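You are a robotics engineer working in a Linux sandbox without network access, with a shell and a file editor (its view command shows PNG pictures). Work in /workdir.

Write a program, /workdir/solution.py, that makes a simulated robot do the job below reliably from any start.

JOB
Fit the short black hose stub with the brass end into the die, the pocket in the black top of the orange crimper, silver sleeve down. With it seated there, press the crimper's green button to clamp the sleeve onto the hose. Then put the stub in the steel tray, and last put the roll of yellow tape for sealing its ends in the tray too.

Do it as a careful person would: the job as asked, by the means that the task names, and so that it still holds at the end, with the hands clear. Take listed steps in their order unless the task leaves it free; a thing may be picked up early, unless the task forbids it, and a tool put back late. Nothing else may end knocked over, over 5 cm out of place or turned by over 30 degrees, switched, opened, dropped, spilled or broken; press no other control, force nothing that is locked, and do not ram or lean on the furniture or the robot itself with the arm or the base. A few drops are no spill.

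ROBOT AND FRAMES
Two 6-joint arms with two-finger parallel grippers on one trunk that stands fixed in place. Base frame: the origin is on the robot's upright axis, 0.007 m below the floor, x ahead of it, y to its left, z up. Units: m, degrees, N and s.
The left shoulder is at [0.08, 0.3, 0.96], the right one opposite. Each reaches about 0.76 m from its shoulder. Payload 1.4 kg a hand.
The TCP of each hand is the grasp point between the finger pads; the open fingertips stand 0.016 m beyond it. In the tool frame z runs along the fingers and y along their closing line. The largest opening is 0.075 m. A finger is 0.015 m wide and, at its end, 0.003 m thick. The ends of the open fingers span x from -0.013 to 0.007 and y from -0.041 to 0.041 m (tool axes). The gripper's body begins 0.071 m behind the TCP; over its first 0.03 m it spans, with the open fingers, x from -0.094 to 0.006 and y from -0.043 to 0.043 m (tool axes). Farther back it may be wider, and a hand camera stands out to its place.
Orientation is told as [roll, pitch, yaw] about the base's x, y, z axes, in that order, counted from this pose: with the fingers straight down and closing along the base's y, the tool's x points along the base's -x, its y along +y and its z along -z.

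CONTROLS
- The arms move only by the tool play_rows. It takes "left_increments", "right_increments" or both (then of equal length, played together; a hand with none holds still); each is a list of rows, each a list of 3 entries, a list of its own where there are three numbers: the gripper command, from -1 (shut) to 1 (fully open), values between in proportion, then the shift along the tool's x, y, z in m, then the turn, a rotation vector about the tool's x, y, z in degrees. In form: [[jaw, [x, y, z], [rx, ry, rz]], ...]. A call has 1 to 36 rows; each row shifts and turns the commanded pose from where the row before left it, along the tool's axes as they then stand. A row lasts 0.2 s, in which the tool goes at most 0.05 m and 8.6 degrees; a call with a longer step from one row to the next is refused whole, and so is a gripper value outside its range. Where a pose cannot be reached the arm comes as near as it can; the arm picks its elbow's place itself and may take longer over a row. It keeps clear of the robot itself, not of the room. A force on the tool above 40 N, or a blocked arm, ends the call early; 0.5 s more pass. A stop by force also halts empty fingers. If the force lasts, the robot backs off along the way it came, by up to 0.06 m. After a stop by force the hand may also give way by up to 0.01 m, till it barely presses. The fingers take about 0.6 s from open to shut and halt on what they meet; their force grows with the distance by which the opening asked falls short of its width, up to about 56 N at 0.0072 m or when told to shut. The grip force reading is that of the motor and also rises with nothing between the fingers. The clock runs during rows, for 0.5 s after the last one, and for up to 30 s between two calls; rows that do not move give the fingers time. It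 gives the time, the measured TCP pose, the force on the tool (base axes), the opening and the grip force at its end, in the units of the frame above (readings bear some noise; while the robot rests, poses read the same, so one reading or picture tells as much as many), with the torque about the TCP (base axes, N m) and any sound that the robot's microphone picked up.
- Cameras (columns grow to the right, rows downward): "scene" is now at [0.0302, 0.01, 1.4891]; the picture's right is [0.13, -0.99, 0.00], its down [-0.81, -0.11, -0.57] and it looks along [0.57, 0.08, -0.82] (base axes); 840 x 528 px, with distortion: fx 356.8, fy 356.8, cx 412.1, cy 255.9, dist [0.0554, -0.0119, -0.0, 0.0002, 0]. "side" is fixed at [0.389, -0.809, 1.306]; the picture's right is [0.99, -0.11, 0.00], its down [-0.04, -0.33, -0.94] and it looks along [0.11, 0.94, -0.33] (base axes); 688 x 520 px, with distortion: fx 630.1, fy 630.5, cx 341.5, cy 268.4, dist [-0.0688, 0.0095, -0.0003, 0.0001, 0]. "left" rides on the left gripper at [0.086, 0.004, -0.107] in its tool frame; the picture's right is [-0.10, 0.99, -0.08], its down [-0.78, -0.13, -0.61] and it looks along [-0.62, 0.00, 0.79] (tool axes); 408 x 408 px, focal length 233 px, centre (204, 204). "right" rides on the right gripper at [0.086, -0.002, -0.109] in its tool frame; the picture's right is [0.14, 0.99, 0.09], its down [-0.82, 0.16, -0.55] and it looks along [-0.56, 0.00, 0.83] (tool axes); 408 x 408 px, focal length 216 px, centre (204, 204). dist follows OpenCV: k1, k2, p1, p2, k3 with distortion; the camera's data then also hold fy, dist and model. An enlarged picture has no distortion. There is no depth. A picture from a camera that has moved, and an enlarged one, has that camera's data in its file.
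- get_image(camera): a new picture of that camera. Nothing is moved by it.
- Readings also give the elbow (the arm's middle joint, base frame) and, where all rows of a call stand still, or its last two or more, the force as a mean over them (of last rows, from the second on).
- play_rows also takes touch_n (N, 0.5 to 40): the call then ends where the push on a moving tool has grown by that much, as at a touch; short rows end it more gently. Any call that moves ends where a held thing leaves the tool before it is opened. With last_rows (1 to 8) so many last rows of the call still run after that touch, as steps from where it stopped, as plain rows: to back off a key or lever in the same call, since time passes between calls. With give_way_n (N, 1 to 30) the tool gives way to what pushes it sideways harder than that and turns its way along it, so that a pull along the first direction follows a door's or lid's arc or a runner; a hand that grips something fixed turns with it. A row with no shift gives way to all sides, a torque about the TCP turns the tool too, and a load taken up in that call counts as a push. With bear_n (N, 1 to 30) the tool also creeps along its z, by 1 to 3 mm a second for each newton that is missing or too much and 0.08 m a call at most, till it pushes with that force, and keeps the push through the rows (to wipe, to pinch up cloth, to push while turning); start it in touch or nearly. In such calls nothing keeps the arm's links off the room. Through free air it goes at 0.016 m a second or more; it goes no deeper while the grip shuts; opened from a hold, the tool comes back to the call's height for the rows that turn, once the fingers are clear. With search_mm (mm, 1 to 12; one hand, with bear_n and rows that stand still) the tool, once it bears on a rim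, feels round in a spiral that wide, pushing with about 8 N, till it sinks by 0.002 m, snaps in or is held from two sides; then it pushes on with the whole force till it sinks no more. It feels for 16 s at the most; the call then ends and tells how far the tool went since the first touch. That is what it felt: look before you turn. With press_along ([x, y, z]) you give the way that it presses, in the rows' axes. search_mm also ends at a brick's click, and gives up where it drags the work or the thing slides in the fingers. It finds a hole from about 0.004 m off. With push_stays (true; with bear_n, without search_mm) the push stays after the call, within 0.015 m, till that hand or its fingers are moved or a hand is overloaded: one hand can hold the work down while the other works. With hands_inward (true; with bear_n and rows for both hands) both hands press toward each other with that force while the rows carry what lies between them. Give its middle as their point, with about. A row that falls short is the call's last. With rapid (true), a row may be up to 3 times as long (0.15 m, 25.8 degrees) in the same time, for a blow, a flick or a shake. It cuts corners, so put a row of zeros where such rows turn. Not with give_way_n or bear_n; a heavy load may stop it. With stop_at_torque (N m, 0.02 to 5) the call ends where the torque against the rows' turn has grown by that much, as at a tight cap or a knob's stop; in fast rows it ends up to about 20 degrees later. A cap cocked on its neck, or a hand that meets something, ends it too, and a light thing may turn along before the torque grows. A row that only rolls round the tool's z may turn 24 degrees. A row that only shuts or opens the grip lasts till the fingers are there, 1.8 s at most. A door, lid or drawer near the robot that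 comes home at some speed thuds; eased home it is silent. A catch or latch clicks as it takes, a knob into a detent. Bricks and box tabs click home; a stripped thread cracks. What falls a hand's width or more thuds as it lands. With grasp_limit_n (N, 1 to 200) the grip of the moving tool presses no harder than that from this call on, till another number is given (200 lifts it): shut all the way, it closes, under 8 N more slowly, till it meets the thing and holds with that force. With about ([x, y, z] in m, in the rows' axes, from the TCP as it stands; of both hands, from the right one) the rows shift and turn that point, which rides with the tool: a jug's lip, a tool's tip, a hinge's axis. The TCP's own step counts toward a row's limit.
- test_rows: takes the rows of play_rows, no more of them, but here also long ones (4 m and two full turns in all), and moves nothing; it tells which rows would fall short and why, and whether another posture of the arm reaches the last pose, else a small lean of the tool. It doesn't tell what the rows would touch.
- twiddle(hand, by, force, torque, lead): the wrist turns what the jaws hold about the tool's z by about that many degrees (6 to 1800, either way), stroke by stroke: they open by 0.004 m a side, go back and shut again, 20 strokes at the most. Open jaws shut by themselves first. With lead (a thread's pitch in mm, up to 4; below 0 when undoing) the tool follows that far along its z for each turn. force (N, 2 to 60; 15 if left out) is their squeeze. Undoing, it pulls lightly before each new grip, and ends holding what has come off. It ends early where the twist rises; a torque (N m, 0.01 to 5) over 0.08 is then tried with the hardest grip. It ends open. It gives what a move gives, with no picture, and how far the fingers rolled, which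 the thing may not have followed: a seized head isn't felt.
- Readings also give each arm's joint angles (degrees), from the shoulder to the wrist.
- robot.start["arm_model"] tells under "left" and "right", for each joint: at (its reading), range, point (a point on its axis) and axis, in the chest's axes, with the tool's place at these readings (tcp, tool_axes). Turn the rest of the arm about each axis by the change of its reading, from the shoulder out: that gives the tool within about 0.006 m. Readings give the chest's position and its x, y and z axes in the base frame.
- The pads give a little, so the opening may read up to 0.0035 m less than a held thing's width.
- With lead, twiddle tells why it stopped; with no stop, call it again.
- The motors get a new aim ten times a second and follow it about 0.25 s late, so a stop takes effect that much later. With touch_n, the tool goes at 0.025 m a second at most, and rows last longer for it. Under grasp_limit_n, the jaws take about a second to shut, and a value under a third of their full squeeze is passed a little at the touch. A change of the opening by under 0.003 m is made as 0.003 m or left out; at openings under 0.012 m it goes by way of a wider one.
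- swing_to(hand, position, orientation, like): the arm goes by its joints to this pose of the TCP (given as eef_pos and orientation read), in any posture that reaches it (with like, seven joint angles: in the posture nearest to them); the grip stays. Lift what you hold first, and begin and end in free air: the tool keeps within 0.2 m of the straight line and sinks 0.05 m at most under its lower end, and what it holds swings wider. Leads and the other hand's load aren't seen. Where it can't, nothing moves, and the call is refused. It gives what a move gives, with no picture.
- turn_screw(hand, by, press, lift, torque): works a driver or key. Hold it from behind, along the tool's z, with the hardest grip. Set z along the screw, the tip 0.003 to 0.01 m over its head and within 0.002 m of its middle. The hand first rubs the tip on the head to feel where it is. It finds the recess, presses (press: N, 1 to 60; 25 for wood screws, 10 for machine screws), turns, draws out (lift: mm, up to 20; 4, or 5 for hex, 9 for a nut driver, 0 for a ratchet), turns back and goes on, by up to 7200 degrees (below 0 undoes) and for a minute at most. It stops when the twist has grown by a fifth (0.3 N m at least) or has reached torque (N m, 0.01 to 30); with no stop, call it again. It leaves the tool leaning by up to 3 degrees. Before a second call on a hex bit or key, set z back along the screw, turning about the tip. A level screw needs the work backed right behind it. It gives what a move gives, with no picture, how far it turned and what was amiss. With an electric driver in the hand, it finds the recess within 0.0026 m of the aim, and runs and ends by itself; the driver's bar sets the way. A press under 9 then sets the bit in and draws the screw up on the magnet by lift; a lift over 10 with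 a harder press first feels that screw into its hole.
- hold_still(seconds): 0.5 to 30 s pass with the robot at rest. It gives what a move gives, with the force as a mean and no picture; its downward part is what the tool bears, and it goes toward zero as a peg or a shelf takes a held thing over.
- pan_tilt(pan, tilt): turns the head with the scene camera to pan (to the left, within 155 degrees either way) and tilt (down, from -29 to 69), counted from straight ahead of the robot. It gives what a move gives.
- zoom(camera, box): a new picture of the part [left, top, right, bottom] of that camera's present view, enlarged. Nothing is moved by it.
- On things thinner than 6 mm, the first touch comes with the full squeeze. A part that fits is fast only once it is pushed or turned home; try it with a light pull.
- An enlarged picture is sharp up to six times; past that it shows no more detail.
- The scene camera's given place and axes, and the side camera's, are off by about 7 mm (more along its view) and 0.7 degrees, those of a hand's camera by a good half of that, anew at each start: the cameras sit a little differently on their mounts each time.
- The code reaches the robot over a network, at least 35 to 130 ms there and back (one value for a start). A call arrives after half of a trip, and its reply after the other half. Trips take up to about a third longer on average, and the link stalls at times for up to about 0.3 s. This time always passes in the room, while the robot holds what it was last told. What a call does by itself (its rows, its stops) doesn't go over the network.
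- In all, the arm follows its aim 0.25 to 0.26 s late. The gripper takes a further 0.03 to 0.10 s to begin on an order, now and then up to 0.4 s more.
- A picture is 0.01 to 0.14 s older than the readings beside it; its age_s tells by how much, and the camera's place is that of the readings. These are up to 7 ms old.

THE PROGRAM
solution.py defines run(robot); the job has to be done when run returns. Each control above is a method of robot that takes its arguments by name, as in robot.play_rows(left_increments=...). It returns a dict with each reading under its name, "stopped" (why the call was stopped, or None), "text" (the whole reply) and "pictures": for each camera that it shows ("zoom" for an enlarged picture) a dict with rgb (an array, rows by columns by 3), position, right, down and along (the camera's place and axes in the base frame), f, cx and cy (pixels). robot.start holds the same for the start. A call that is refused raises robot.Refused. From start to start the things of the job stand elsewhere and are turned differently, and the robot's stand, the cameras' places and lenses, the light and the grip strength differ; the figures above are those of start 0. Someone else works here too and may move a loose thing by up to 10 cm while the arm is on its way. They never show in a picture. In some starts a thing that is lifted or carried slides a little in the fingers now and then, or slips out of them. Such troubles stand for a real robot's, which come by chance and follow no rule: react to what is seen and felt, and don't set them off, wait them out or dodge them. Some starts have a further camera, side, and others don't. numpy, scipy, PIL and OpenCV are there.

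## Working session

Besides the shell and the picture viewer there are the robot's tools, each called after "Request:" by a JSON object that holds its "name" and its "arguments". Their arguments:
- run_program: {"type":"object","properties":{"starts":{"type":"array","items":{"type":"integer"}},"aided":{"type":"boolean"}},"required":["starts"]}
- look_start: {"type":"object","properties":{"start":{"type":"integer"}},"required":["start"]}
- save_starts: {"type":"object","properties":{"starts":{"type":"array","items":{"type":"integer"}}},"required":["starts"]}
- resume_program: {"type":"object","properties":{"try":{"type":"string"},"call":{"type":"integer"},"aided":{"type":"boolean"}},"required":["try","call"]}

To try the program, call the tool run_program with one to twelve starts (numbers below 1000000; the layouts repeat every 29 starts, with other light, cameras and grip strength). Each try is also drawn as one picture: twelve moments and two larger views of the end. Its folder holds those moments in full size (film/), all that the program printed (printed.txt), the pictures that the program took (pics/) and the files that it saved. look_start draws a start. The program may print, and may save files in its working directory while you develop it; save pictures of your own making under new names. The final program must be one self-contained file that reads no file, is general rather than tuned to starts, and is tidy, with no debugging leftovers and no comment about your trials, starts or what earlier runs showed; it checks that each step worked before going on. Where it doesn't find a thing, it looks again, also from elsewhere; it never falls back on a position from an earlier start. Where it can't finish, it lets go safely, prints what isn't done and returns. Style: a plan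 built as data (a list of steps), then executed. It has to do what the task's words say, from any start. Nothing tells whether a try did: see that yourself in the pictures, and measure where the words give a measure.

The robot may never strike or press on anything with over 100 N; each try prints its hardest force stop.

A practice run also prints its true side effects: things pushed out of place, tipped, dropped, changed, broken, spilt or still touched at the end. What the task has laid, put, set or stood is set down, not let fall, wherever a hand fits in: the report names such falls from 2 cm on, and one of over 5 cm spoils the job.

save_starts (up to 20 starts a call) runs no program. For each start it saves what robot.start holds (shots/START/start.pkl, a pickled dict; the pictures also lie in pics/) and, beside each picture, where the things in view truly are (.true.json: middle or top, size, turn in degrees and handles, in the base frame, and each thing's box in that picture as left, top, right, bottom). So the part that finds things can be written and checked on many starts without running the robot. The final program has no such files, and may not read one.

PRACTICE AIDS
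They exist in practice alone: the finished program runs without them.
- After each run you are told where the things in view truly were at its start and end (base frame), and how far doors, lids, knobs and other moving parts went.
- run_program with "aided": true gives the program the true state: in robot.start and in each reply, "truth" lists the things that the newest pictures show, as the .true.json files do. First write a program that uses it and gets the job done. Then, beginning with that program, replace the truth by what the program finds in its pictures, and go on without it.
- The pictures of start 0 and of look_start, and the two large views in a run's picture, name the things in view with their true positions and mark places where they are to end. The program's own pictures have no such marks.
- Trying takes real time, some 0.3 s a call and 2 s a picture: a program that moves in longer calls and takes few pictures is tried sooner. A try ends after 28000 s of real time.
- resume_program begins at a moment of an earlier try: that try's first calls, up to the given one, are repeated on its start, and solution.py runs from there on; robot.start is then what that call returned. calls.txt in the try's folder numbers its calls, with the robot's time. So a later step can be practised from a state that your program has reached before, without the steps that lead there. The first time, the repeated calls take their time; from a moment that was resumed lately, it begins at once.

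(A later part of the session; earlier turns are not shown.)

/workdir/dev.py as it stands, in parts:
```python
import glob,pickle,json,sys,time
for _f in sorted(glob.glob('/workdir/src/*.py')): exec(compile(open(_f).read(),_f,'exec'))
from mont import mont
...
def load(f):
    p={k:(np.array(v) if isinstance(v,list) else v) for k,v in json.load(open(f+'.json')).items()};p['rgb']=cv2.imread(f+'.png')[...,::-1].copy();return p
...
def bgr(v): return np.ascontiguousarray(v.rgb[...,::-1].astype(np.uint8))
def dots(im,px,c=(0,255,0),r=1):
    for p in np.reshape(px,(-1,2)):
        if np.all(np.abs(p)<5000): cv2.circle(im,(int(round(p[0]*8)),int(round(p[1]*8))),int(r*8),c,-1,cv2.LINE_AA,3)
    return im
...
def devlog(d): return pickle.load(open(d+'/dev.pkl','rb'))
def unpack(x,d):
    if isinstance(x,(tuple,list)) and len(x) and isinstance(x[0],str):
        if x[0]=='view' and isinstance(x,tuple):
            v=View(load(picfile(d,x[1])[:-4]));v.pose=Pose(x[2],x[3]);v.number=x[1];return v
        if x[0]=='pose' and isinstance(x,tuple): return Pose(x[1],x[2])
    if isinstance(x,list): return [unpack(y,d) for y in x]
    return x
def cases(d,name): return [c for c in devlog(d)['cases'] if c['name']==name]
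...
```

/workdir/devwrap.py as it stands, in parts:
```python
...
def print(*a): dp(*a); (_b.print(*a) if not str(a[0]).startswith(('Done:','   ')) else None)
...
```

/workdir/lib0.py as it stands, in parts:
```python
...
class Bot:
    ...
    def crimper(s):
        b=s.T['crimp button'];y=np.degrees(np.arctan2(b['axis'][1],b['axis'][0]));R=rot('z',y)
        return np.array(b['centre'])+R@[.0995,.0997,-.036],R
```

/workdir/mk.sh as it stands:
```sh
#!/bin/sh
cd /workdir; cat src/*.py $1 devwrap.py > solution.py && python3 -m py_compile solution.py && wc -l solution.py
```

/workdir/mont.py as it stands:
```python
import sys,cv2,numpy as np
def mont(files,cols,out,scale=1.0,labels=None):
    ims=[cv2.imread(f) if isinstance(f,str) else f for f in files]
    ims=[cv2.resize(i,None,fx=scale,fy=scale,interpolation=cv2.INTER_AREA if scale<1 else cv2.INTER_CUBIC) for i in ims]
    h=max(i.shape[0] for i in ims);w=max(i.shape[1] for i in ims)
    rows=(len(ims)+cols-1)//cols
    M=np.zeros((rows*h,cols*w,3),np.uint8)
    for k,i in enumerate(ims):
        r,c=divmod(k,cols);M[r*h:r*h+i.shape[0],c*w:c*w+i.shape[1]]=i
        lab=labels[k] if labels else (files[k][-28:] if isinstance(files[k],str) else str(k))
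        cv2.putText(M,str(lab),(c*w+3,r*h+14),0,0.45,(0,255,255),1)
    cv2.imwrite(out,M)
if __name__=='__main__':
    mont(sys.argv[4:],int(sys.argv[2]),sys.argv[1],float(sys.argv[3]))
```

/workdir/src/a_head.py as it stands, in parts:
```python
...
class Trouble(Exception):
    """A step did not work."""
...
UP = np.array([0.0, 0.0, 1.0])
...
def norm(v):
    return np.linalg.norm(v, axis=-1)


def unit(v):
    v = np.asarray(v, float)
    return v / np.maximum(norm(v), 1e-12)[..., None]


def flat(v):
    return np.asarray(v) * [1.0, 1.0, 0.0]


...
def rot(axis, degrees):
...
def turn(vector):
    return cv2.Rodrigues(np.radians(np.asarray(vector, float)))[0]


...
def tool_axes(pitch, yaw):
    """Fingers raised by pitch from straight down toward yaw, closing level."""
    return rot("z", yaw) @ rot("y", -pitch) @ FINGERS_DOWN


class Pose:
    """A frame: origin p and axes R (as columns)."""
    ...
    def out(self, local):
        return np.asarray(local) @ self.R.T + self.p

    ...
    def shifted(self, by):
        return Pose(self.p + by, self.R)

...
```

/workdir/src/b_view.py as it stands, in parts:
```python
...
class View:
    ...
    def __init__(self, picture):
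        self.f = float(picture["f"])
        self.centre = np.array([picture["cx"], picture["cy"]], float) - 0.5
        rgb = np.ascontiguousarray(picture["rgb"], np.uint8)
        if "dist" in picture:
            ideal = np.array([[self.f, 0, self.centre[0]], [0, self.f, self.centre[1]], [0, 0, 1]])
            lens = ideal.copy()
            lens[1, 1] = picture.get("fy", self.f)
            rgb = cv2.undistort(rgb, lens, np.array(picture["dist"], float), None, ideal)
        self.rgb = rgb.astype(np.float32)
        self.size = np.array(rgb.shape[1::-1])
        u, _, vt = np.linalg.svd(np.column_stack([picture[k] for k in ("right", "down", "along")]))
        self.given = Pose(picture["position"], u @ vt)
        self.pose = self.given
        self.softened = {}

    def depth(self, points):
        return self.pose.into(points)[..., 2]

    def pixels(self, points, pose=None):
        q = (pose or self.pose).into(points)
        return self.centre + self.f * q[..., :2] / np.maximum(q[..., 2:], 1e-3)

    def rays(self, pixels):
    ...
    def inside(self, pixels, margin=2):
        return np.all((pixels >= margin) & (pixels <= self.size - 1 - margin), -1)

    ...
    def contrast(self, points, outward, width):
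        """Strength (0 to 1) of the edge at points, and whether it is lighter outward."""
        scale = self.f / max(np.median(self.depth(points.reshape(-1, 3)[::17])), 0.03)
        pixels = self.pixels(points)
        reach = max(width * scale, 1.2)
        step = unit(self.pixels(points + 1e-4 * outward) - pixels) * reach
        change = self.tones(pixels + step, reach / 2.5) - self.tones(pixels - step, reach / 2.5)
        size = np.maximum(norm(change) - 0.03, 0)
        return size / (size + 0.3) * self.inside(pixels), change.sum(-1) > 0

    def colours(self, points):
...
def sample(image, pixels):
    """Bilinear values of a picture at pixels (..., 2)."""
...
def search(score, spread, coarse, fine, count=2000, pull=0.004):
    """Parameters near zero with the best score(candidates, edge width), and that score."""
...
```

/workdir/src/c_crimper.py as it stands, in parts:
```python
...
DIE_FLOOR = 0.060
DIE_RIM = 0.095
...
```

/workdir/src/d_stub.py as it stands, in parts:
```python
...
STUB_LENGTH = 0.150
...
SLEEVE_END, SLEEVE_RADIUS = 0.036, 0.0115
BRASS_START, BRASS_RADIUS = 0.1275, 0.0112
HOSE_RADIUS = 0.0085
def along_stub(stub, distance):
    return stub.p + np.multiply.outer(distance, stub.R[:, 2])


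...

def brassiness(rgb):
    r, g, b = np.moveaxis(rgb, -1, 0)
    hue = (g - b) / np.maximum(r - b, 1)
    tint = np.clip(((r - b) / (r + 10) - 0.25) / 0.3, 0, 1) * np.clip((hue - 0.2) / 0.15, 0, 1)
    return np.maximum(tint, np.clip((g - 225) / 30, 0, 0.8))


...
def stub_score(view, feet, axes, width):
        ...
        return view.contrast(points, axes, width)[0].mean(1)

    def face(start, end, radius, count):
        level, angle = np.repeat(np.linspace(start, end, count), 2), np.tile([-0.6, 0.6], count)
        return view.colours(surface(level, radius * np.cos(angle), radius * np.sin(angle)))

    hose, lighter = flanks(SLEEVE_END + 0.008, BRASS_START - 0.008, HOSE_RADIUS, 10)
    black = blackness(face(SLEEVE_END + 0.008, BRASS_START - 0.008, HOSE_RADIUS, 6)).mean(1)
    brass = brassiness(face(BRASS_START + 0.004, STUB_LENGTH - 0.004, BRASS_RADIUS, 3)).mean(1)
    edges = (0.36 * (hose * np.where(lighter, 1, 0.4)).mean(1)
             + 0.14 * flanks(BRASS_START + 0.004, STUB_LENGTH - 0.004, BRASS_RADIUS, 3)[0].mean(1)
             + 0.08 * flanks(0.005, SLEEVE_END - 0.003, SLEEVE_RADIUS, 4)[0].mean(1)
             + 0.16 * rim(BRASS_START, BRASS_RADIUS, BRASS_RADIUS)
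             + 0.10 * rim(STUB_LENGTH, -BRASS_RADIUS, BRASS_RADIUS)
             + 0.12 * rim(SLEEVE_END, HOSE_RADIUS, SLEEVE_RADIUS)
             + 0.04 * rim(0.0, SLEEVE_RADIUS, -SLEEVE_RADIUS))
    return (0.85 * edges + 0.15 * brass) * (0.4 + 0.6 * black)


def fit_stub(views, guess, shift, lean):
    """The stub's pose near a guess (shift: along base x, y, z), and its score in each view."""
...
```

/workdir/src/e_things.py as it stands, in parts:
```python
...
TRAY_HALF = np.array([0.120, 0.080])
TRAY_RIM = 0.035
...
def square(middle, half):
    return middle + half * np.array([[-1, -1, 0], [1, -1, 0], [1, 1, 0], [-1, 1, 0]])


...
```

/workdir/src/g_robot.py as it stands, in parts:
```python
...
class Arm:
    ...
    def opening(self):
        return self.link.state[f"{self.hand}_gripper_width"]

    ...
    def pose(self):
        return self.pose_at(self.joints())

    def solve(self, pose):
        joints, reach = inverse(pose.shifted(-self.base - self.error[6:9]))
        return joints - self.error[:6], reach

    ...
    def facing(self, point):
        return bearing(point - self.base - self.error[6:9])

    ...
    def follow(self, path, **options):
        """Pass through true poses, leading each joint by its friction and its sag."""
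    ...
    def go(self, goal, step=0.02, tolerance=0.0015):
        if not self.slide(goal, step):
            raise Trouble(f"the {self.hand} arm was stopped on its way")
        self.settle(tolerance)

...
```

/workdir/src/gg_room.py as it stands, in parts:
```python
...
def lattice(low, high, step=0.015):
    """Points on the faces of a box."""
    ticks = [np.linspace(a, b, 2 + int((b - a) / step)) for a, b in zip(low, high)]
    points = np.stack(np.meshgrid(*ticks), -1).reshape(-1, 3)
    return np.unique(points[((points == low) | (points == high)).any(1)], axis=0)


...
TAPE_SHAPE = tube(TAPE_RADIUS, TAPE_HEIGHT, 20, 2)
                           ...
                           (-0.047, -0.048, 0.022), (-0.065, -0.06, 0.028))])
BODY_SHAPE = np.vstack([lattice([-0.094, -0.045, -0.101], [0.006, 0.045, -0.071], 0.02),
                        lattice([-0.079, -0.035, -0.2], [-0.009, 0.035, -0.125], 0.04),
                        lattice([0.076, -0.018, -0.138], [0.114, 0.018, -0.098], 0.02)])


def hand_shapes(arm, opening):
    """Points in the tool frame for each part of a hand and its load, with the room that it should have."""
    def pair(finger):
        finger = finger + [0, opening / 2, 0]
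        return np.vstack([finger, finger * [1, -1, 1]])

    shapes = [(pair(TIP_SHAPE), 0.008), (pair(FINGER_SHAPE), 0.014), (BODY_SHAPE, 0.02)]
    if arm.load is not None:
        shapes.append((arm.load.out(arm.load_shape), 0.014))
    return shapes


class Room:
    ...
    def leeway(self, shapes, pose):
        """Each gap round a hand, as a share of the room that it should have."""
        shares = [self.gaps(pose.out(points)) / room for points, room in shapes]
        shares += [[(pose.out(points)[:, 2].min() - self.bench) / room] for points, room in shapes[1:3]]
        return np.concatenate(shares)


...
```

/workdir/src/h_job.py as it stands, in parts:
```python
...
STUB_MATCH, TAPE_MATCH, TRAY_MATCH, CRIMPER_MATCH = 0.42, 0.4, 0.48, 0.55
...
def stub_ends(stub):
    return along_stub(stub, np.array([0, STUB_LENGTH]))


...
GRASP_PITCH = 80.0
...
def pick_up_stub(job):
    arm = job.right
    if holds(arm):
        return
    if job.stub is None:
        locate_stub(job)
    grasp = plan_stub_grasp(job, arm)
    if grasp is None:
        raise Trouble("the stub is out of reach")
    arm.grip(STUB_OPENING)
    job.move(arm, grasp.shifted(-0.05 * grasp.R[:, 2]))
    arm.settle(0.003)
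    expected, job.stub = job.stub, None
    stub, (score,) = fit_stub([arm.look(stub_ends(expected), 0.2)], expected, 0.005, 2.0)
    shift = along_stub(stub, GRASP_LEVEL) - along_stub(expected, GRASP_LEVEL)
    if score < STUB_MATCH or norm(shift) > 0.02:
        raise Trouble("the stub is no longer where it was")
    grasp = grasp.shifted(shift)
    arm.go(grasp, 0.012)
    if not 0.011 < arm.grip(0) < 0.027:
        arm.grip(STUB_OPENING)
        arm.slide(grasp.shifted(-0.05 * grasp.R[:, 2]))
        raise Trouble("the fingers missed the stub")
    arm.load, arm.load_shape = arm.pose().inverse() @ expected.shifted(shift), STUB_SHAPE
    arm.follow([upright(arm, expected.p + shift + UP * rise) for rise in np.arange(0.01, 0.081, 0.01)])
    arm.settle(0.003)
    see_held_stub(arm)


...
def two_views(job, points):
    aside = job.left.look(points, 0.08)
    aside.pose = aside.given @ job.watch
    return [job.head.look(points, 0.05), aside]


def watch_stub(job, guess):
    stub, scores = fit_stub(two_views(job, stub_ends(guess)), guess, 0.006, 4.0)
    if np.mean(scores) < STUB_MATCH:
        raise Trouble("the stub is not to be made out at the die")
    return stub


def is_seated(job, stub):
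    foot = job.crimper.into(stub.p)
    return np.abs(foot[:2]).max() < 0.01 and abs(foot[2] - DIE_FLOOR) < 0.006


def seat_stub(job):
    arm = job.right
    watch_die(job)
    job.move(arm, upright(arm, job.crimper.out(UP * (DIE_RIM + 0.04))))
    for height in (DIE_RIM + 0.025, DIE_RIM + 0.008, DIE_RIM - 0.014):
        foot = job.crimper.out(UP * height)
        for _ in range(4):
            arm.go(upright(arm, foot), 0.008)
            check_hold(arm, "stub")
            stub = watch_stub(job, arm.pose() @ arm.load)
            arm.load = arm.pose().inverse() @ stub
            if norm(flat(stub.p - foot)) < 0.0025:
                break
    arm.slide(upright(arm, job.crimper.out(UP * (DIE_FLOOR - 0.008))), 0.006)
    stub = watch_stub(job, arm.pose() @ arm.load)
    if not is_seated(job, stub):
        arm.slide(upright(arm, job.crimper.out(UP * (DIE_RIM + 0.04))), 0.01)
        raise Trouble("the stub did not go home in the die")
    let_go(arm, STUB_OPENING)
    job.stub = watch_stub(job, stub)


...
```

Request:
{"name": "run_program", "arguments": {"starts": [4], "aided": true}}

```text
start 4: the program crashed; ended at 90 s after 58 calls; force stops 1, the hardest at 40 N; side effects: hose stub is still touched; picture: runs/011_start4/film.png
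truly, at the start (base frame, m): hydraulic hose stub middle [0.46, -0.037, 0.951], turned -84.0 degrees; crimper die top [0.694, -0.105, 0.93], turned -93.0 degrees; crimp button middle [0.59, -0.2, 0.906], slid to -0.0 (shut 0.0, open 0.004); parts tray middle [0.491, 0.147, 0.888], turned 92.0 degrees; electrical tape roll middle [0.514, 0.402, 0.88], turned 76.0 degrees; rusty brake rotor middle [0.514, -0.592, 0.888], turned 120.0 degrees; wheel spacer middle [0.704, 0.419, 0.878], turned 117.0 degrees; crimper jaw middle [0.692, -0.139, 0.949], slid to 0.0 (shut 0.0, open 0.018)
truly, at the end (base frame, m): hydraulic hose stub middle [0.694, -0.105, 1.078], turned 59.0 degrees; crimp button middle [0.59, -0.2, 0.906], slid to -0.0 (shut 0.0, open 0.004); parts tray middle [0.483, 0.139, 0.888], turned 98.0 degrees; electrical tape roll middle [0.514, 0.402, 0.88], turned 76.0 degrees; crimper jaw middle [0.692, -0.139, 0.949], slid to 0.0 (shut 0.0, open 0.018); wheel spacer middle [0.704, 0.419, 0.878], turned 117.0 degrees; heater hose middle [0.891, 0.214, 0.878]
truly, parts that move: crimp button slides from 0 (shut) to 4 (open) mm: -0 at the start, -0 to -0 on the way, -0 at the end; crimper jaw slides from 0 (shut) to 18 (open) mm: 0 at the start, 0 to 0 on the way, 0 at the end; drill press switch turns from 0 (shut) to 90 (open) degrees: 0 at the start, 0 to 0 on the way, 0 at the end; drill chuck turns from 0 (shut) to 360 (open) degrees: 0 at the start, 0 to 0 on the way, 0 at the end; drill quill slides from 0 (shut) to 85 (open) mm: -0 at the start, -0 to -0 on the way, -0 at the end; drill feed lever turns from 0 (shut) to 85 (open) degrees: -0 at the start, -0 to -0 on the way, -0 at the end
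calls 58 time 89.9
Traceback (most recent call last):
  File "solution.py", line 1449, in run
    try: _run(robot)
         ~~~~^^^^^^^
  File "solution.py", line 1342, in run
    for f in(check_hand_cameras,find_crimper,calibrate_arms,survey_bench,pick_up_stub,seat_stub): print('   ==',f.__name__);f(job)
                                                                                                                            ~^^^^^
  File "solution.py", line 1301, in seat_stub
    stub = watch_stub(job, arm.pose() @ arm.load)
  File "solution.py", line 1283, in watch_stub
    raise Trouble("the stub is not to be made out at the die")
<run_path>.Trouble: the stub is not to be made out at the die
```

```bash
cd /workdir && cut -c1-330 $(ls -d runs/* | tail -1)/dev.txt | tail -n +22
```

```text
   [28] fit_stub 0.2s score [0.63, 0.61] foot [-240.3   57.4    4.9] lean 1.1 (true 0) err [-2.3 -1.1 -1.1]
   [28] fit_stub 0.2s score [0.64, 0.61] foot [-244.2   55.8    4.6] lean 3.1 (true 0) err [-3.7 -1.6 -1.5]
   [28] fit_stub 0.2s score [0.68, 0.6] foot [-236.7   57.8  166.8] lean 177.9 (true 0) err [-2.9 -1.1 10.8]
   [28] fit_stub 0.2s score [0.49, 0.33] foot [-330.5  105.8   42.6] lean 114.4 (true 0) err [-23.4  51.1 -69.4]
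   [28] fit_stub 0.2s score [0.55, 0.14] foot [1416.8 -393.   125.4] lean 118.7 (true 0) err [1694.  -545.3    8.3]
   [28] fit_stub 0.2s score [0.47, 0.28] foot [-259.   107.3   -1.7] lean 85.7 (true 0) err [ 54.5  53.2 -77. ]
   [28] find_stub 1.0s score [0.68, 0.6] foot [-236.7   57.8  166.8] lean 177.9 (true 0) err [-2.9 -1.1 10.8]
   == pick_up_stub
   [28] choose_pose 0.7s right pitch 76 q [  55.6   42.4   94.6   23.   -76.7 -111.5] reach 11 leeway [0.3 0.4 0.7]
   [31] fit_stub 0.1s score [0.64] foot [-240.5   49.9  173.3] lean 177.9 (true 0) err [-6.4 -6.5 17.3]
   !! call 37 play_rows: stopped in row 1 (right hand): the force on the tool passed its limit at 40 N (the readings are from after the stop); the commanded pose is now the measured one 
   !! call 39 play_rows: None 
   [40] fit_stub 0.1s score [0.7] foot [-233.1   64.2  174.2] lean 171.6 (true 8) err [-4.8 -7.2 17. ]
   == seat_stub
   [42] align_to_crimper 0.0s 0.94
   [51] fit_stub 0.2s score [0.41, 0.48] foot [ 29.5   8.9 125.2] lean 17.8 (true 161) err [  3.7   0.7 -12.4]
   [58] fit_stub 0.2s score [0.35, 0.46] foot [  0.5  -1.1 120. ] lean 0.9 (true 178) err [ -0.   -0.1 -13. ]
calls 58 time 89.9
```

```bash
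cd /workdir && cat >> dev.py <<'EOF'
def draw_stub(im,v,s,c=(0,255,0)):
    side=unit(np.cross(s.R[:,2],v.pose.p-s.p))
    L=[(0,SLEEVE_RADIUS),(SLEEVE_END,SLEEVE_RADIUS),(SLEEVE_END,HOSE_RADIUS),(BRASS_START,HOSE_RADIUS),(BRASS_START,BRASS_RADIUS),(STUB_LENGTH,BRASS_RADIUS)]
    P=[along_stub(s,l)+side*r for l,r in L]+[along_stub(s,l)-side*r for l,r in L[::-1]]
    cv2.polylines(im,[(np.clip(v.pixels(np.array(P)),-3000,3000)*8).astype(np.int32)],True,c,1,cv2.LINE_AA,3);dots(im,v.pixels(along_stub(s,.14)),(0,0,255),2);return im
def sq(im):
    return im if im.shape[1]<500 else cv2.resize(im[:,156:684],(408,408),interpolation=cv2.INTER_AREA)
def showcases(d,name,ns=None,draw=True):
    A=[]
    for c in cases(d,name):
        if ns and c['n'] not in ns: continue
        a=unpack(c['args'],d);r=unpack(c['result'],d)
        for v in (a[0] if isinstance(a[0],list) else [x for x in a if isinstance(x,View)]):
            im=bgr(v)
            if draw and 'stub' in name: draw_stub(im,v,r[0])
            if draw and 'tape' in name and r[0]: dots(im,v.pixels(r[0].out(TAPE_SHAPE)))
            if draw and 'tray' in name: cv2.polylines(im,[v.pixels(r[0].out(square(UP*TRAY_RIM,np.r_[TRAY_HALF,0]))).astype(np.int32)],True,(0,255,0),1)
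            im=sq(im);cv2.putText(im,str(c['n']),(360,14),0,.45,(0,255,255));A.append(im)
    return A
def last(): return sorted(glob.glob('runs/*'))[-1]
EOF
python3 - <<'EOF'
exec(open('/workdir/dev.py').read())
d=last()
mont(showcases(d,'find_stub',draw=False)+showcases(d,'fit_stub',[31,40,51,58],False),4,'v/a.png')
EOF
```

```text
(no output)
```

View /workdir/v/a.png

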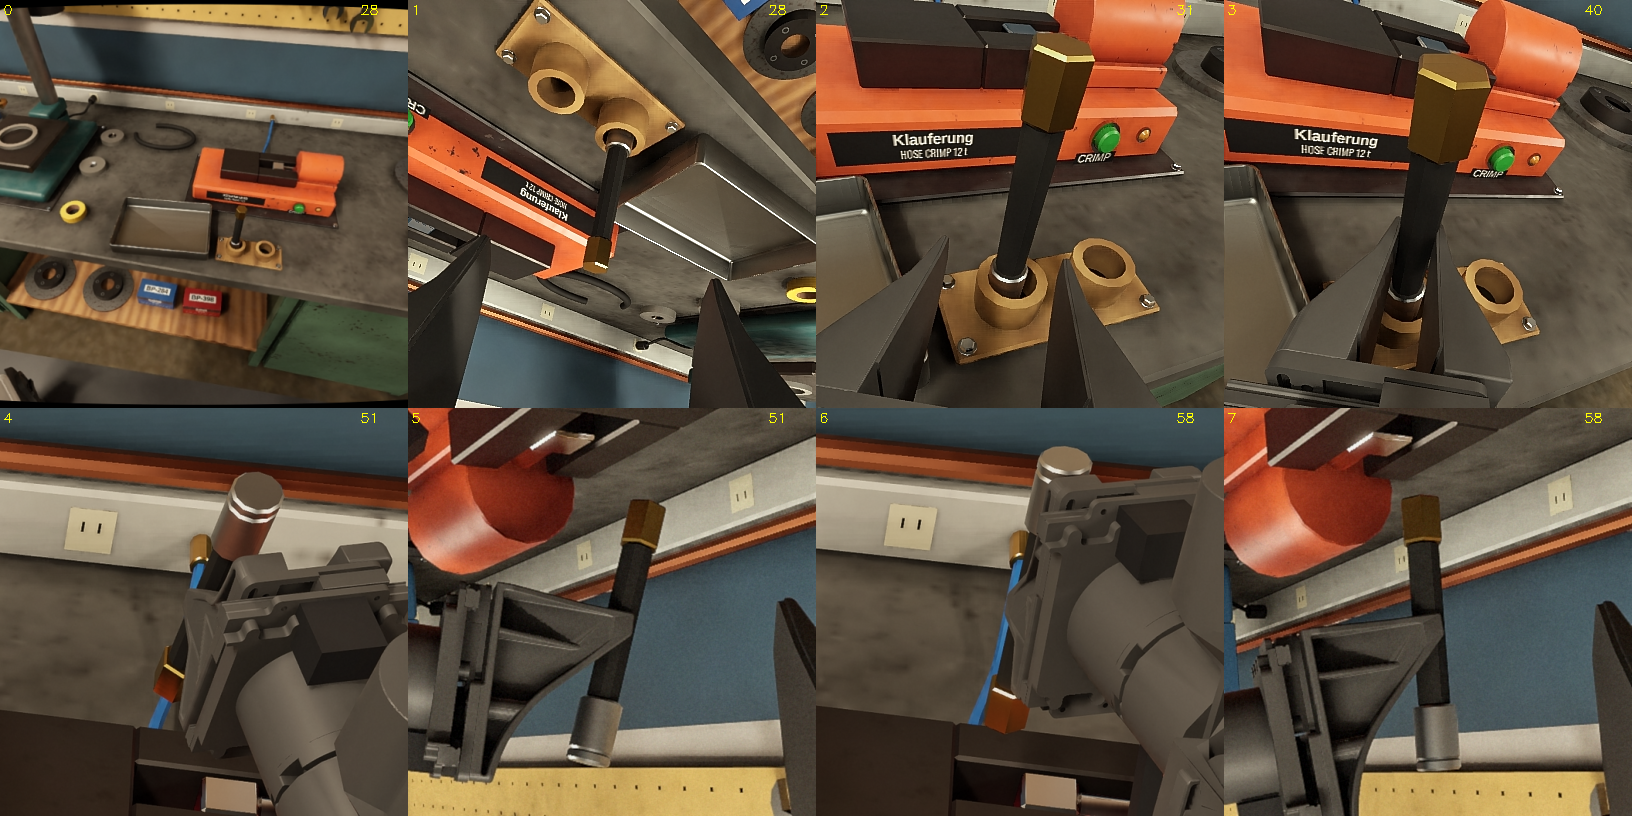

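```bash
cd /workdir && cat > ed.py <<'EOF'
import glob
def rep(old,new,n=1):
    hits=[f for f in sorted(glob.glob('/workdir/src/*.py')) if old in open(f).read()]
    assert len(hits)==1,(len(hits),old)
    s=open(hits[0]).read();assert n==0 or s.count(old)==n,(s.count(old),old)
    open(hits[0],'w').write(s.replace(old,new))
def repdef(name,new):
    """replace a top-level def/class"""
    import re
    for f in sorted(glob.glob('/workdir/src/*.py')):
        s=open(f).read();m=re.search(r'^(def|class) '+name+r'\b.*?(?=^\n\n\S|\Z)',s,re.S|re.M)
        if m:
            new=new.strip('\n')
            s=s[:m.start()]+new+'\n'+s[m.end():] if new else s[:m.start()]+s[m.end():].lstrip('\n')
            open(f,'w').write(s.rstrip('\n')+'\n');return
    raise KeyError(name)
EOF
python3 - <<'EOF'
import sys;sys.path.insert(0,'/workdir')
from ed import *
repdef('brassiness','''
def brassiness(rgb):
    r, g, b = np.moveaxis(rgb, -1, 0)
    hue = (g - b) / np.maximum(r - b, 1)
    return np.clip(((r - b) / (r + 10) - 0.25) / 0.3, 0, 1) * np.clip((hue - 0.2) / 0.15, 0, 1)
''')
rep('''    brass = brassiness(face(BRASS_START + 0.004, STUB_LENGTH - 0.004, BRASS_RADIUS, 3)).mean(1)
''','''    nut = face(BRASS_START + 0.004, STUB_LENGTH - 0.004, BRASS_RADIUS, 3)
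    brass = np.maximum(brassiness(nut), np.clip((nut[..., 1] - 225) / 30, 0, 0.8)).mean(1)
    wrong_end = brassiness(face(0.018, SLEEVE_END - 0.004, SLEEVE_RADIUS, 2)).mean(1) * (axes[:, 0, 2] < 0.5)
''')
rep('''(0.4 + 0.6 * black)''','''(0.4 + 0.6 * black) * (1 - 0.3 * wrong_end ** 2)''')
rep('''        self.softened = {}
''','''        self.softened = {}
        self.hidden = None

    def hide(self, points):
        """Leave out the part of the picture that a body with these corners covers."""
        if self.hidden is None:
            self.hidden = np.zeros(self.rgb.shape[:2], np.float32)
        cv2.fillConvexPoly(self.hidden, cv2.convexHull(np.int32(self.pixels(points))), 1.0)
''')
rep('''        return size / (size + 0.3) * self.inside(pixels), change.sum(-1) > 0
''','''        strength, lighter = size / (size + 0.3) * self.inside(pixels), change.sum(-1) > 0
        if self.hidden is None:
            return strength, lighter
        hidden = sample(self.hidden, pixels) > 0.5
        return np.where(hidden, 0.4, strength), lighter | hidden
''')
repdef('upright','''
def tilted_into_reach(arm, pose):
    """The pose, with the held stub tilted back about its foot as far as the arm's reach asks."""
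    foot = pose.out(arm.load.p)
    for tilt in np.arange(0, 20, 0.5):
        axes = turn(-tilt * rot("z", arm.facing(foot))[:, 1]) @ pose.R
        tilted = Pose(foot - axes @ arm.load.p, axes)
        if arm.solve(tilted)[1] > 0.002:
            return tilted
    return pose


def upright(job, arm, height):
    """The pose that holds the stub upright over the die, the hand turned out of the head's view."""
    foot = job.crimper.out(UP * height)
    aside = np.clip((0.73 - norm(flat(foot - arm.base - arm.error[6:9]))) * 500, 0, 15)
    axes = tool_axes(GRASP_PITCH, arm.facing(foot) + aside)
    axis = axes @ arm.load.R[:, 2]
    axes = turn(unit(np.cross(axis, UP)) * np.degrees(np.arccos(min(axis[2], 1)))) @ axes
    return tilted_into_reach(arm, Pose(foot - axes @ arm.load.p, axes))
''')
rep('''    arm.follow([upright(arm, expected.p + shift + UP * rise) for rise in np.arange(0.01, 0.081, 0.01)])
''','''    arm.follow([tilted_into_reach(arm, grasp.shifted(UP * rise)) for rise in np.arange(0.01, 0.071, 0.01)])
''')
rep("upright(arm, job.crimper.out(UP * (DIE_RIM + 0.04)))","upright(job, arm, DIE_RIM + 0.04)",2)
rep("upright(arm, job.crimper.out(UP * (DIE_FLOOR - 0.008)))","upright(job, arm, DIE_FLOOR - 0.008)")
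rep("arm.go(upright(arm, foot), 0.008)","arm.go(upright(job, arm, height), 0.008)")
repdef('watch_stub','''
def watch_stub(job, guess):
    views = two_views(job, stub_ends(guess))
    hand = job.right.pose()
    for view in views:
        for points, _ in hand_shapes(job.right, job.right.opening())[1:4]:
            view.hide(hand.out(points))
    stub, scores = fit_stub(views, guess, 0.006, 3.0)
    if np.mean(scores) < STUB_MATCH:
        raise Trouble("the stub is not to be made out at the die")
    return stub
''')
rep('''BODY_SHAPE = np.vstack([lattice([-0.094, -0.045, -0.101], [0.006, 0.045, -0.071], 0.02),
                        lattice([-0.079, -0.035, -0.2], [-0.009, 0.035, -0.125], 0.04),
                        lattice([0.076, -0.018, -0.138], [0.114, 0.018, -0.098], 0.02)])
''','''BODY_SHAPE = np.vstack([lattice([-0.094, -0.045, -0.101], [0.006, 0.045, -0.071], 0.02),
                        lattice([-0.079, -0.035, -0.2], [-0.009, 0.035, -0.125], 0.04)])
CAMERA_SHAPE = lattice([0.076, -0.018, -0.138], [0.114, 0.018, -0.098], 0.02)
''')
rep("(BODY_SHAPE, 0.02)]","(BODY_SHAPE, 0.02), (CAMERA_SHAPE, 0.016)]")
rep("for points, room in shapes[1:3]]","for points, room in shapes[1:4]]")
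EOF
./mk.sh e6.py
```

```text
1476 solution.py
```

Request:
{"name": "run_program", "arguments": {"starts": [4], "aided": true}}

```text
start 4: the program ran to its end; ended at 116 s after 106 calls; force stops 0; side effects: none; picture: runs/012_start4/film.png
truly, at the start (base frame, m): hydraulic hose stub middle [0.46, -0.037, 0.951], turned -84.0 degrees; crimper die top [0.694, -0.105, 0.93], turned -93.0 degrees; crimp button middle [0.59, -0.2, 0.906], slid to -0.0 (shut 0.0, open 0.004); parts tray middle [0.491, 0.147, 0.888], turned 92.0 degrees; electrical tape roll middle [0.514, 0.402, 0.88], turned 76.0 degrees; rusty brake rotor middle [0.514, -0.592, 0.888], turned 120.0 degrees; wheel spacer middle [0.704, 0.419, 0.878], turned 117.0 degrees; crimper jaw middle [0.692, -0.139, 0.949], slid to 0.0 (shut 0.0, open 0.018)
truly, at the end (base frame, m): hydraulic hose stub middle [0.697, -0.098, 1.005], turned -78.0 degrees; crimp button middle [0.59, -0.2, 0.906], slid to -0.0 (shut 0.0, open 0.004); parts tray middle [0.491, 0.147, 0.888], turned 92.0 degrees; electrical tape roll middle [0.514, 0.402, 0.88], turned 76.0 degrees; crimper jaw middle [0.692, -0.138, 0.949], slid to 0.0007 (shut 0.0, open 0.018); wheel spacer middle [0.704, 0.419, 0.878], turned 117.0 degrees; rusty brake rotor middle [0.514, -0.592, 0.888], turned 120.0 degrees; drill chuck middle [0.665, 0.597, 1.162], turned to 0.0 degrees (shut 0.0, open 360.0)
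truly, parts that move: crimp button slides from 0 (shut) to 4 (open) mm: -0 at the start, -0 to 4 on the way, -0 at the end; crimper jaw slides from 0 (shut) to 18 (open) mm: 0 at the start, 0 to 14.2 on the way, 0.7 at the end; drill press switch turns from 0 (shut) to 90 (open) degrees: 0 at the start, 0 to 0 on the way, 0 at the end; drill chuck turns from 0 (shut) to 360 (open) degrees: 0 at the start, 0 to 0 on the way, 0 at the end; drill quill slides from 0 (shut) to 85 (open) mm: -0 at the start, -0 to -0 on the way, -0 at the end; drill feed lever turns from 0 (shut) to 85 (open) degrees: -0 at the start, -0 to -0 on the way, -0 at the end
calls 106 time 115.9
```

```bash
cd /workdir && cut -c1-330 $(ls -d runs/* | tail -1)/dev.txt | tail -n +27
```

```text
   [28] fit_stub 0.2s score [0.41, 0.28] foot [-260.9  111.8   -6.7] lean 82.4 (true 0) err [ 52.5  53.6 -77.8]
   [28] find_stub 1.1s score [0.64, 0.62] foot [-239.6   57.4    4.8] lean 1.0 (true 0) err [-1.8 -1.1 -1.2]
   == pick_up_stub
   [28] choose_pose 0.7s right pitch 79 q [ 33.8   7.3 134.5 -42.3  -0.7  -0.4] reach 95 leeway [1.  3.6 4. ]
   [31] fit_stub 0.1s score [0.65] foot [-240.5   57.1    6.6] lean 1.0 (true 0) err [-4.  -2.5  0.6]
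   [37] fit_stub 0.1s score [0.63] foot [-243.5   53.1   73.4] lean 1.1 (true 0) err [-5.7 -2.1  1.4]
   == seat_stub
   [39] align_to_crimper 0.0s 0.94
   [47] fit_stub 0.3s score [0.49, 0.59] foot [  3.3  -0.7 116.9] lean 0.5 (true 1) err [ 0.2 -0.2 -1.1]
   [51] fit_stub 0.3s score [0.49, 0.57] foot [  0.5   0.8 120.3] lean 0.4 (true 1) err [-0.2 -0.7 -0.7]
   [54] fit_stub 0.3s score [0.5, 0.58] foot [ -0.5   0.  103.2] lean 0.2 (true 1) err [-0.5 -0.2 -0.8]
   [60] fit_stub 0.2s score [0.5, 0.58] foot [ 1.8 -2.4 83.5] lean 0.6 (true 1) err [ 0.  -0.  -1.5]
   [64] fit_stub 0.3s score [0.5, 0.53] foot [-1.  -0.5 80.4] lean 0.8 (true 1) err [-0.1 -1.  -0.6]
   [67] fit_stub 0.2s score [0.45, 0.56] foot [ 2.   0.4 58.8] lean 0.9 (true 2) err [-0.2 -0.4 -2.2]
   [72] fit_stub 0.3s score [0.69, 0.7] foot [ 2.   0.9 58.8] lean 0.7 (true 0) err [-0.1 -0.4 -1.2]
   [72] choose_pose 0.4s right pitch 72 q [ 22.8  30.4 121.4 -43.8 -24.6 -61.7] reach 127 leeway [0.9 0.9 1. ]
   [75] align_to_crimper 0.0s 0.36
    0.3639705882352941 [-4.7  5.7  1.4]
    ready 97.6 tip [-44.7  -0.    1.2] F [-0.6, -0.8, 1.8] dq [ 0.1  0.8  0.3 -0.7 -0.4 -0.3] btn -0.0 jaw 0.0 [  3.    1.1 135. ] 0  []
   [77] snap 0.0s 
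    near 100.1 tip [-7.3 -0.4 -0.5] F [-0.5, 0.3, 1.2] dq [-0.2  0.7 -0.1 -0.5  0.4 -0.2] btn -0.0 jaw 0.0 [  3.    1.1 135. ] 0  []
    press 101.5 tip [-2.2 -0.7 -2.7] F [-5.9, -0.4, 1.3] dq [-0.3  0.8 -1.   0.6  0.5 -0.3] btn 0.0015 jaw 0.0 [  3.    1.1 135. ] 0  []
   [82] snap 0.0s 
   ~~ call 83 heard: click
    press 102.8 tip [ 0.9 -0.8 -3. ] F [-11.0, -1.4, 3.6] dq [-0.6  1.2 -1.5  0.5  0.9 -0.3] btn 0.004 jaw 0.0062 [  3.    1.1 135. ] 0  []
   [85] snap 0.0s 
    hold 104.1 tip [ 0.9 -0.8 -2.9] F [-10.8, -2.6, 3.1] dq [-0.6  1.2 -1.5  0.5  0.9 -0.3] btn 0.004 jaw 0.0136 [  2.7   7.1 135. ] 0  []
   [88] snap 0.0s 
    hold 105.4 tip [ 0.9 -0.8 -2.9] F [-11.0, -2.5, 3.0] dq [-0.6  1.2 -1.5  0.5  0.9 -0.3] btn 0.004 jaw 0.0138 [  2.7   7.1 135. ] 0  []
    hold 106.5 tip [ 0.9 -0.8 -2.9] F [-11.0, -2.0, 2.6] dq [-0.6  1.2 -1.5  0.5  0.9 -0.3] btn 0.004 jaw 0.014 [  2.7   7.1 135. ] 0  []
   [92] snap 0.0s 
    hold 107.7 tip [ 0.9 -0.8 -3. ] F [-11.1, -1.9, 4.0] dq [-0.6  1.2 -1.5  0.5  0.9 -0.3] btn 0.004 jaw 0.0141 [  2.7   7.1 135. ] 0  []
    hold 108.8 tip [ 0.9 -0.8 -3. ] F [-10.5, -1.5, 3.4] dq [-0.6  1.2 -1.5  0.5  0.9 -0.3] btn 0.004 jaw 0.0142 [  2.7   7.1 135. ] 0  []
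   [96] snap 0.0s 
    off 110.3 tip [-43.6  -0.6  -4.3] F [3.4, 0.7, -1.3] dq [ 0.2 -0.5  0.7 -1.2 -0.4  0.2] btn -0.0 jaw 0.0007 [  2.7   7.1 135. ] 0  []
   [99] snap 0.0s 
    after 111.6 tip [-43.6  -0.6  -4.4] F [3.5, 0.7, -1.4] dq [ 0.2 -0.6  0.7 -1.2 -0.4  0.2] btn -0.0 jaw 0.0007 [  2.7   7.1 135. ] 0  []
    after 112.7 tip [-43.6  -0.6  -4.4] F [4.1, 1.1, -1.3] dq [ 0.2 -0.6  0.7 -1.2 -0.4  0.2] btn -0.0 jaw 0.0007 [  2.7   7.1 135. ] 0  []
    after 113.8 tip [-43.6  -0.6  -4.4] F [4.1, 1.1, -1.8] dq [ 0.2 -0.6  0.7 -1.2 -0.4  0.2] btn -0.0 jaw 0.0007 [  2.7   7.1 135. ] 0  []
    after 114.9 tip [-43.6  -0.6  -4.4] F [3.7, 0.6, -1.8] dq [ 0.2 -0.6  0.7 -1.2 -0.4  0.2] btn -0.0 jaw 0.0007 [  2.7   7.1 135. ] 0  []
    after 115.9 tip [-43.6  -0.6  -4.4] F [4.1, 1.0, -3.1] dq [ 0.2 -0.6  0.7 -1.2 -0.4  0.2] btn -0.0 jaw 0.0007 [  2.7   7.1 135. ] 0  []
   [106] snap 0.0s 
    time_s: 115.9
left_eef_pos: [0.5079, 0.178, 1.1126]
left_orientation: [-3.0, -48.0, -54.6]
left_force: [-3.6, 0.8, -3.4]
left_mean force: [-3.99, 0.11, -2.49]
left_wrist_torque: [0.04, 0.01, 0.06]
left_gripper_width: 0.075
left_grasp_force: 0.0
left_joint angles: [5.8, 27.4, 0.0, 47.1, 71.7, 53.6, -38.8]
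left_elbow: [0.201, 0.2861, 1.194]
right_eef_pos: [0.5254, -0.1945, 0.9116]
right_orientation: [-71.9, -19.4, 81.0]
right_force: [4.1, 1.0, -3.1]
right_mean force: [3.17, 1.02, -1.77]
right_wrist_torque: [-0.04, 0.1, 0.03]
right_gripper_width: 0.0
right_grasp_force: 38.5
right_joint angles: [26.2, 24.1, 0.0, 132.8, -47.5, 117.6, -60.5]
right_elbow: [0.1752, -0.244, 1.2011]
chest position: [-0.0002, -0.0002, 0.96]
chest axes: [[1.0, 0.0, 0.0], [0.0, 1.0, 0.0], [0.0, 0.0, 1.0]]
head pan, tilt: [8.0, 48.0] {'name': 'hydraulic hose stub', 'centre': [0.697, -0.098, 1.005], 'size': [0.024, 0.024, 0.15], 'yaw': -78.0, 'tilt': 0, 'foot_top_z': [0.93, 1.08]}
calls 106 time 115.9
```

```bash
cd /workdir && python3 - <<'EOF'
exec(open('/workdir/dev.py').read())
d=last()
A=[];B=[]
for c in cases(d,'snap'):
    if c['n'] in(77,85,96,106):
        v=unpack(c['args'][1],d);A.append(sq(bgr(v[0])));B.append(bgr(v[1]))
mont(A+B+showcases(d,'fit_stub',[54,67]),4,'v/a.png')
for e in devlog(d)['log']:
    if e[0]==83: print([k for k in e[3]],e[3].get('heard'))
EOF
```

```text
['stopped', 'text', 'time_s', 'left_eef_pos', 'left_orientation', 'left_force', 'left_wrist_torque', 'left_gripper_width', 'left_grasp_force', 'left_joint angles', 'left_elbow', 'right_eef_pos', 'right_orientation', 'right_force', 'right_wrist_torque', 'right_gripper_width', 'right_grasp_force', 'right_joint angles', 'right_elbow', "right joints allow a turn about the tool's z of", 'chest position', 'chest axes', 'head pan, tilt', 'heard', 'truth'] click
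```

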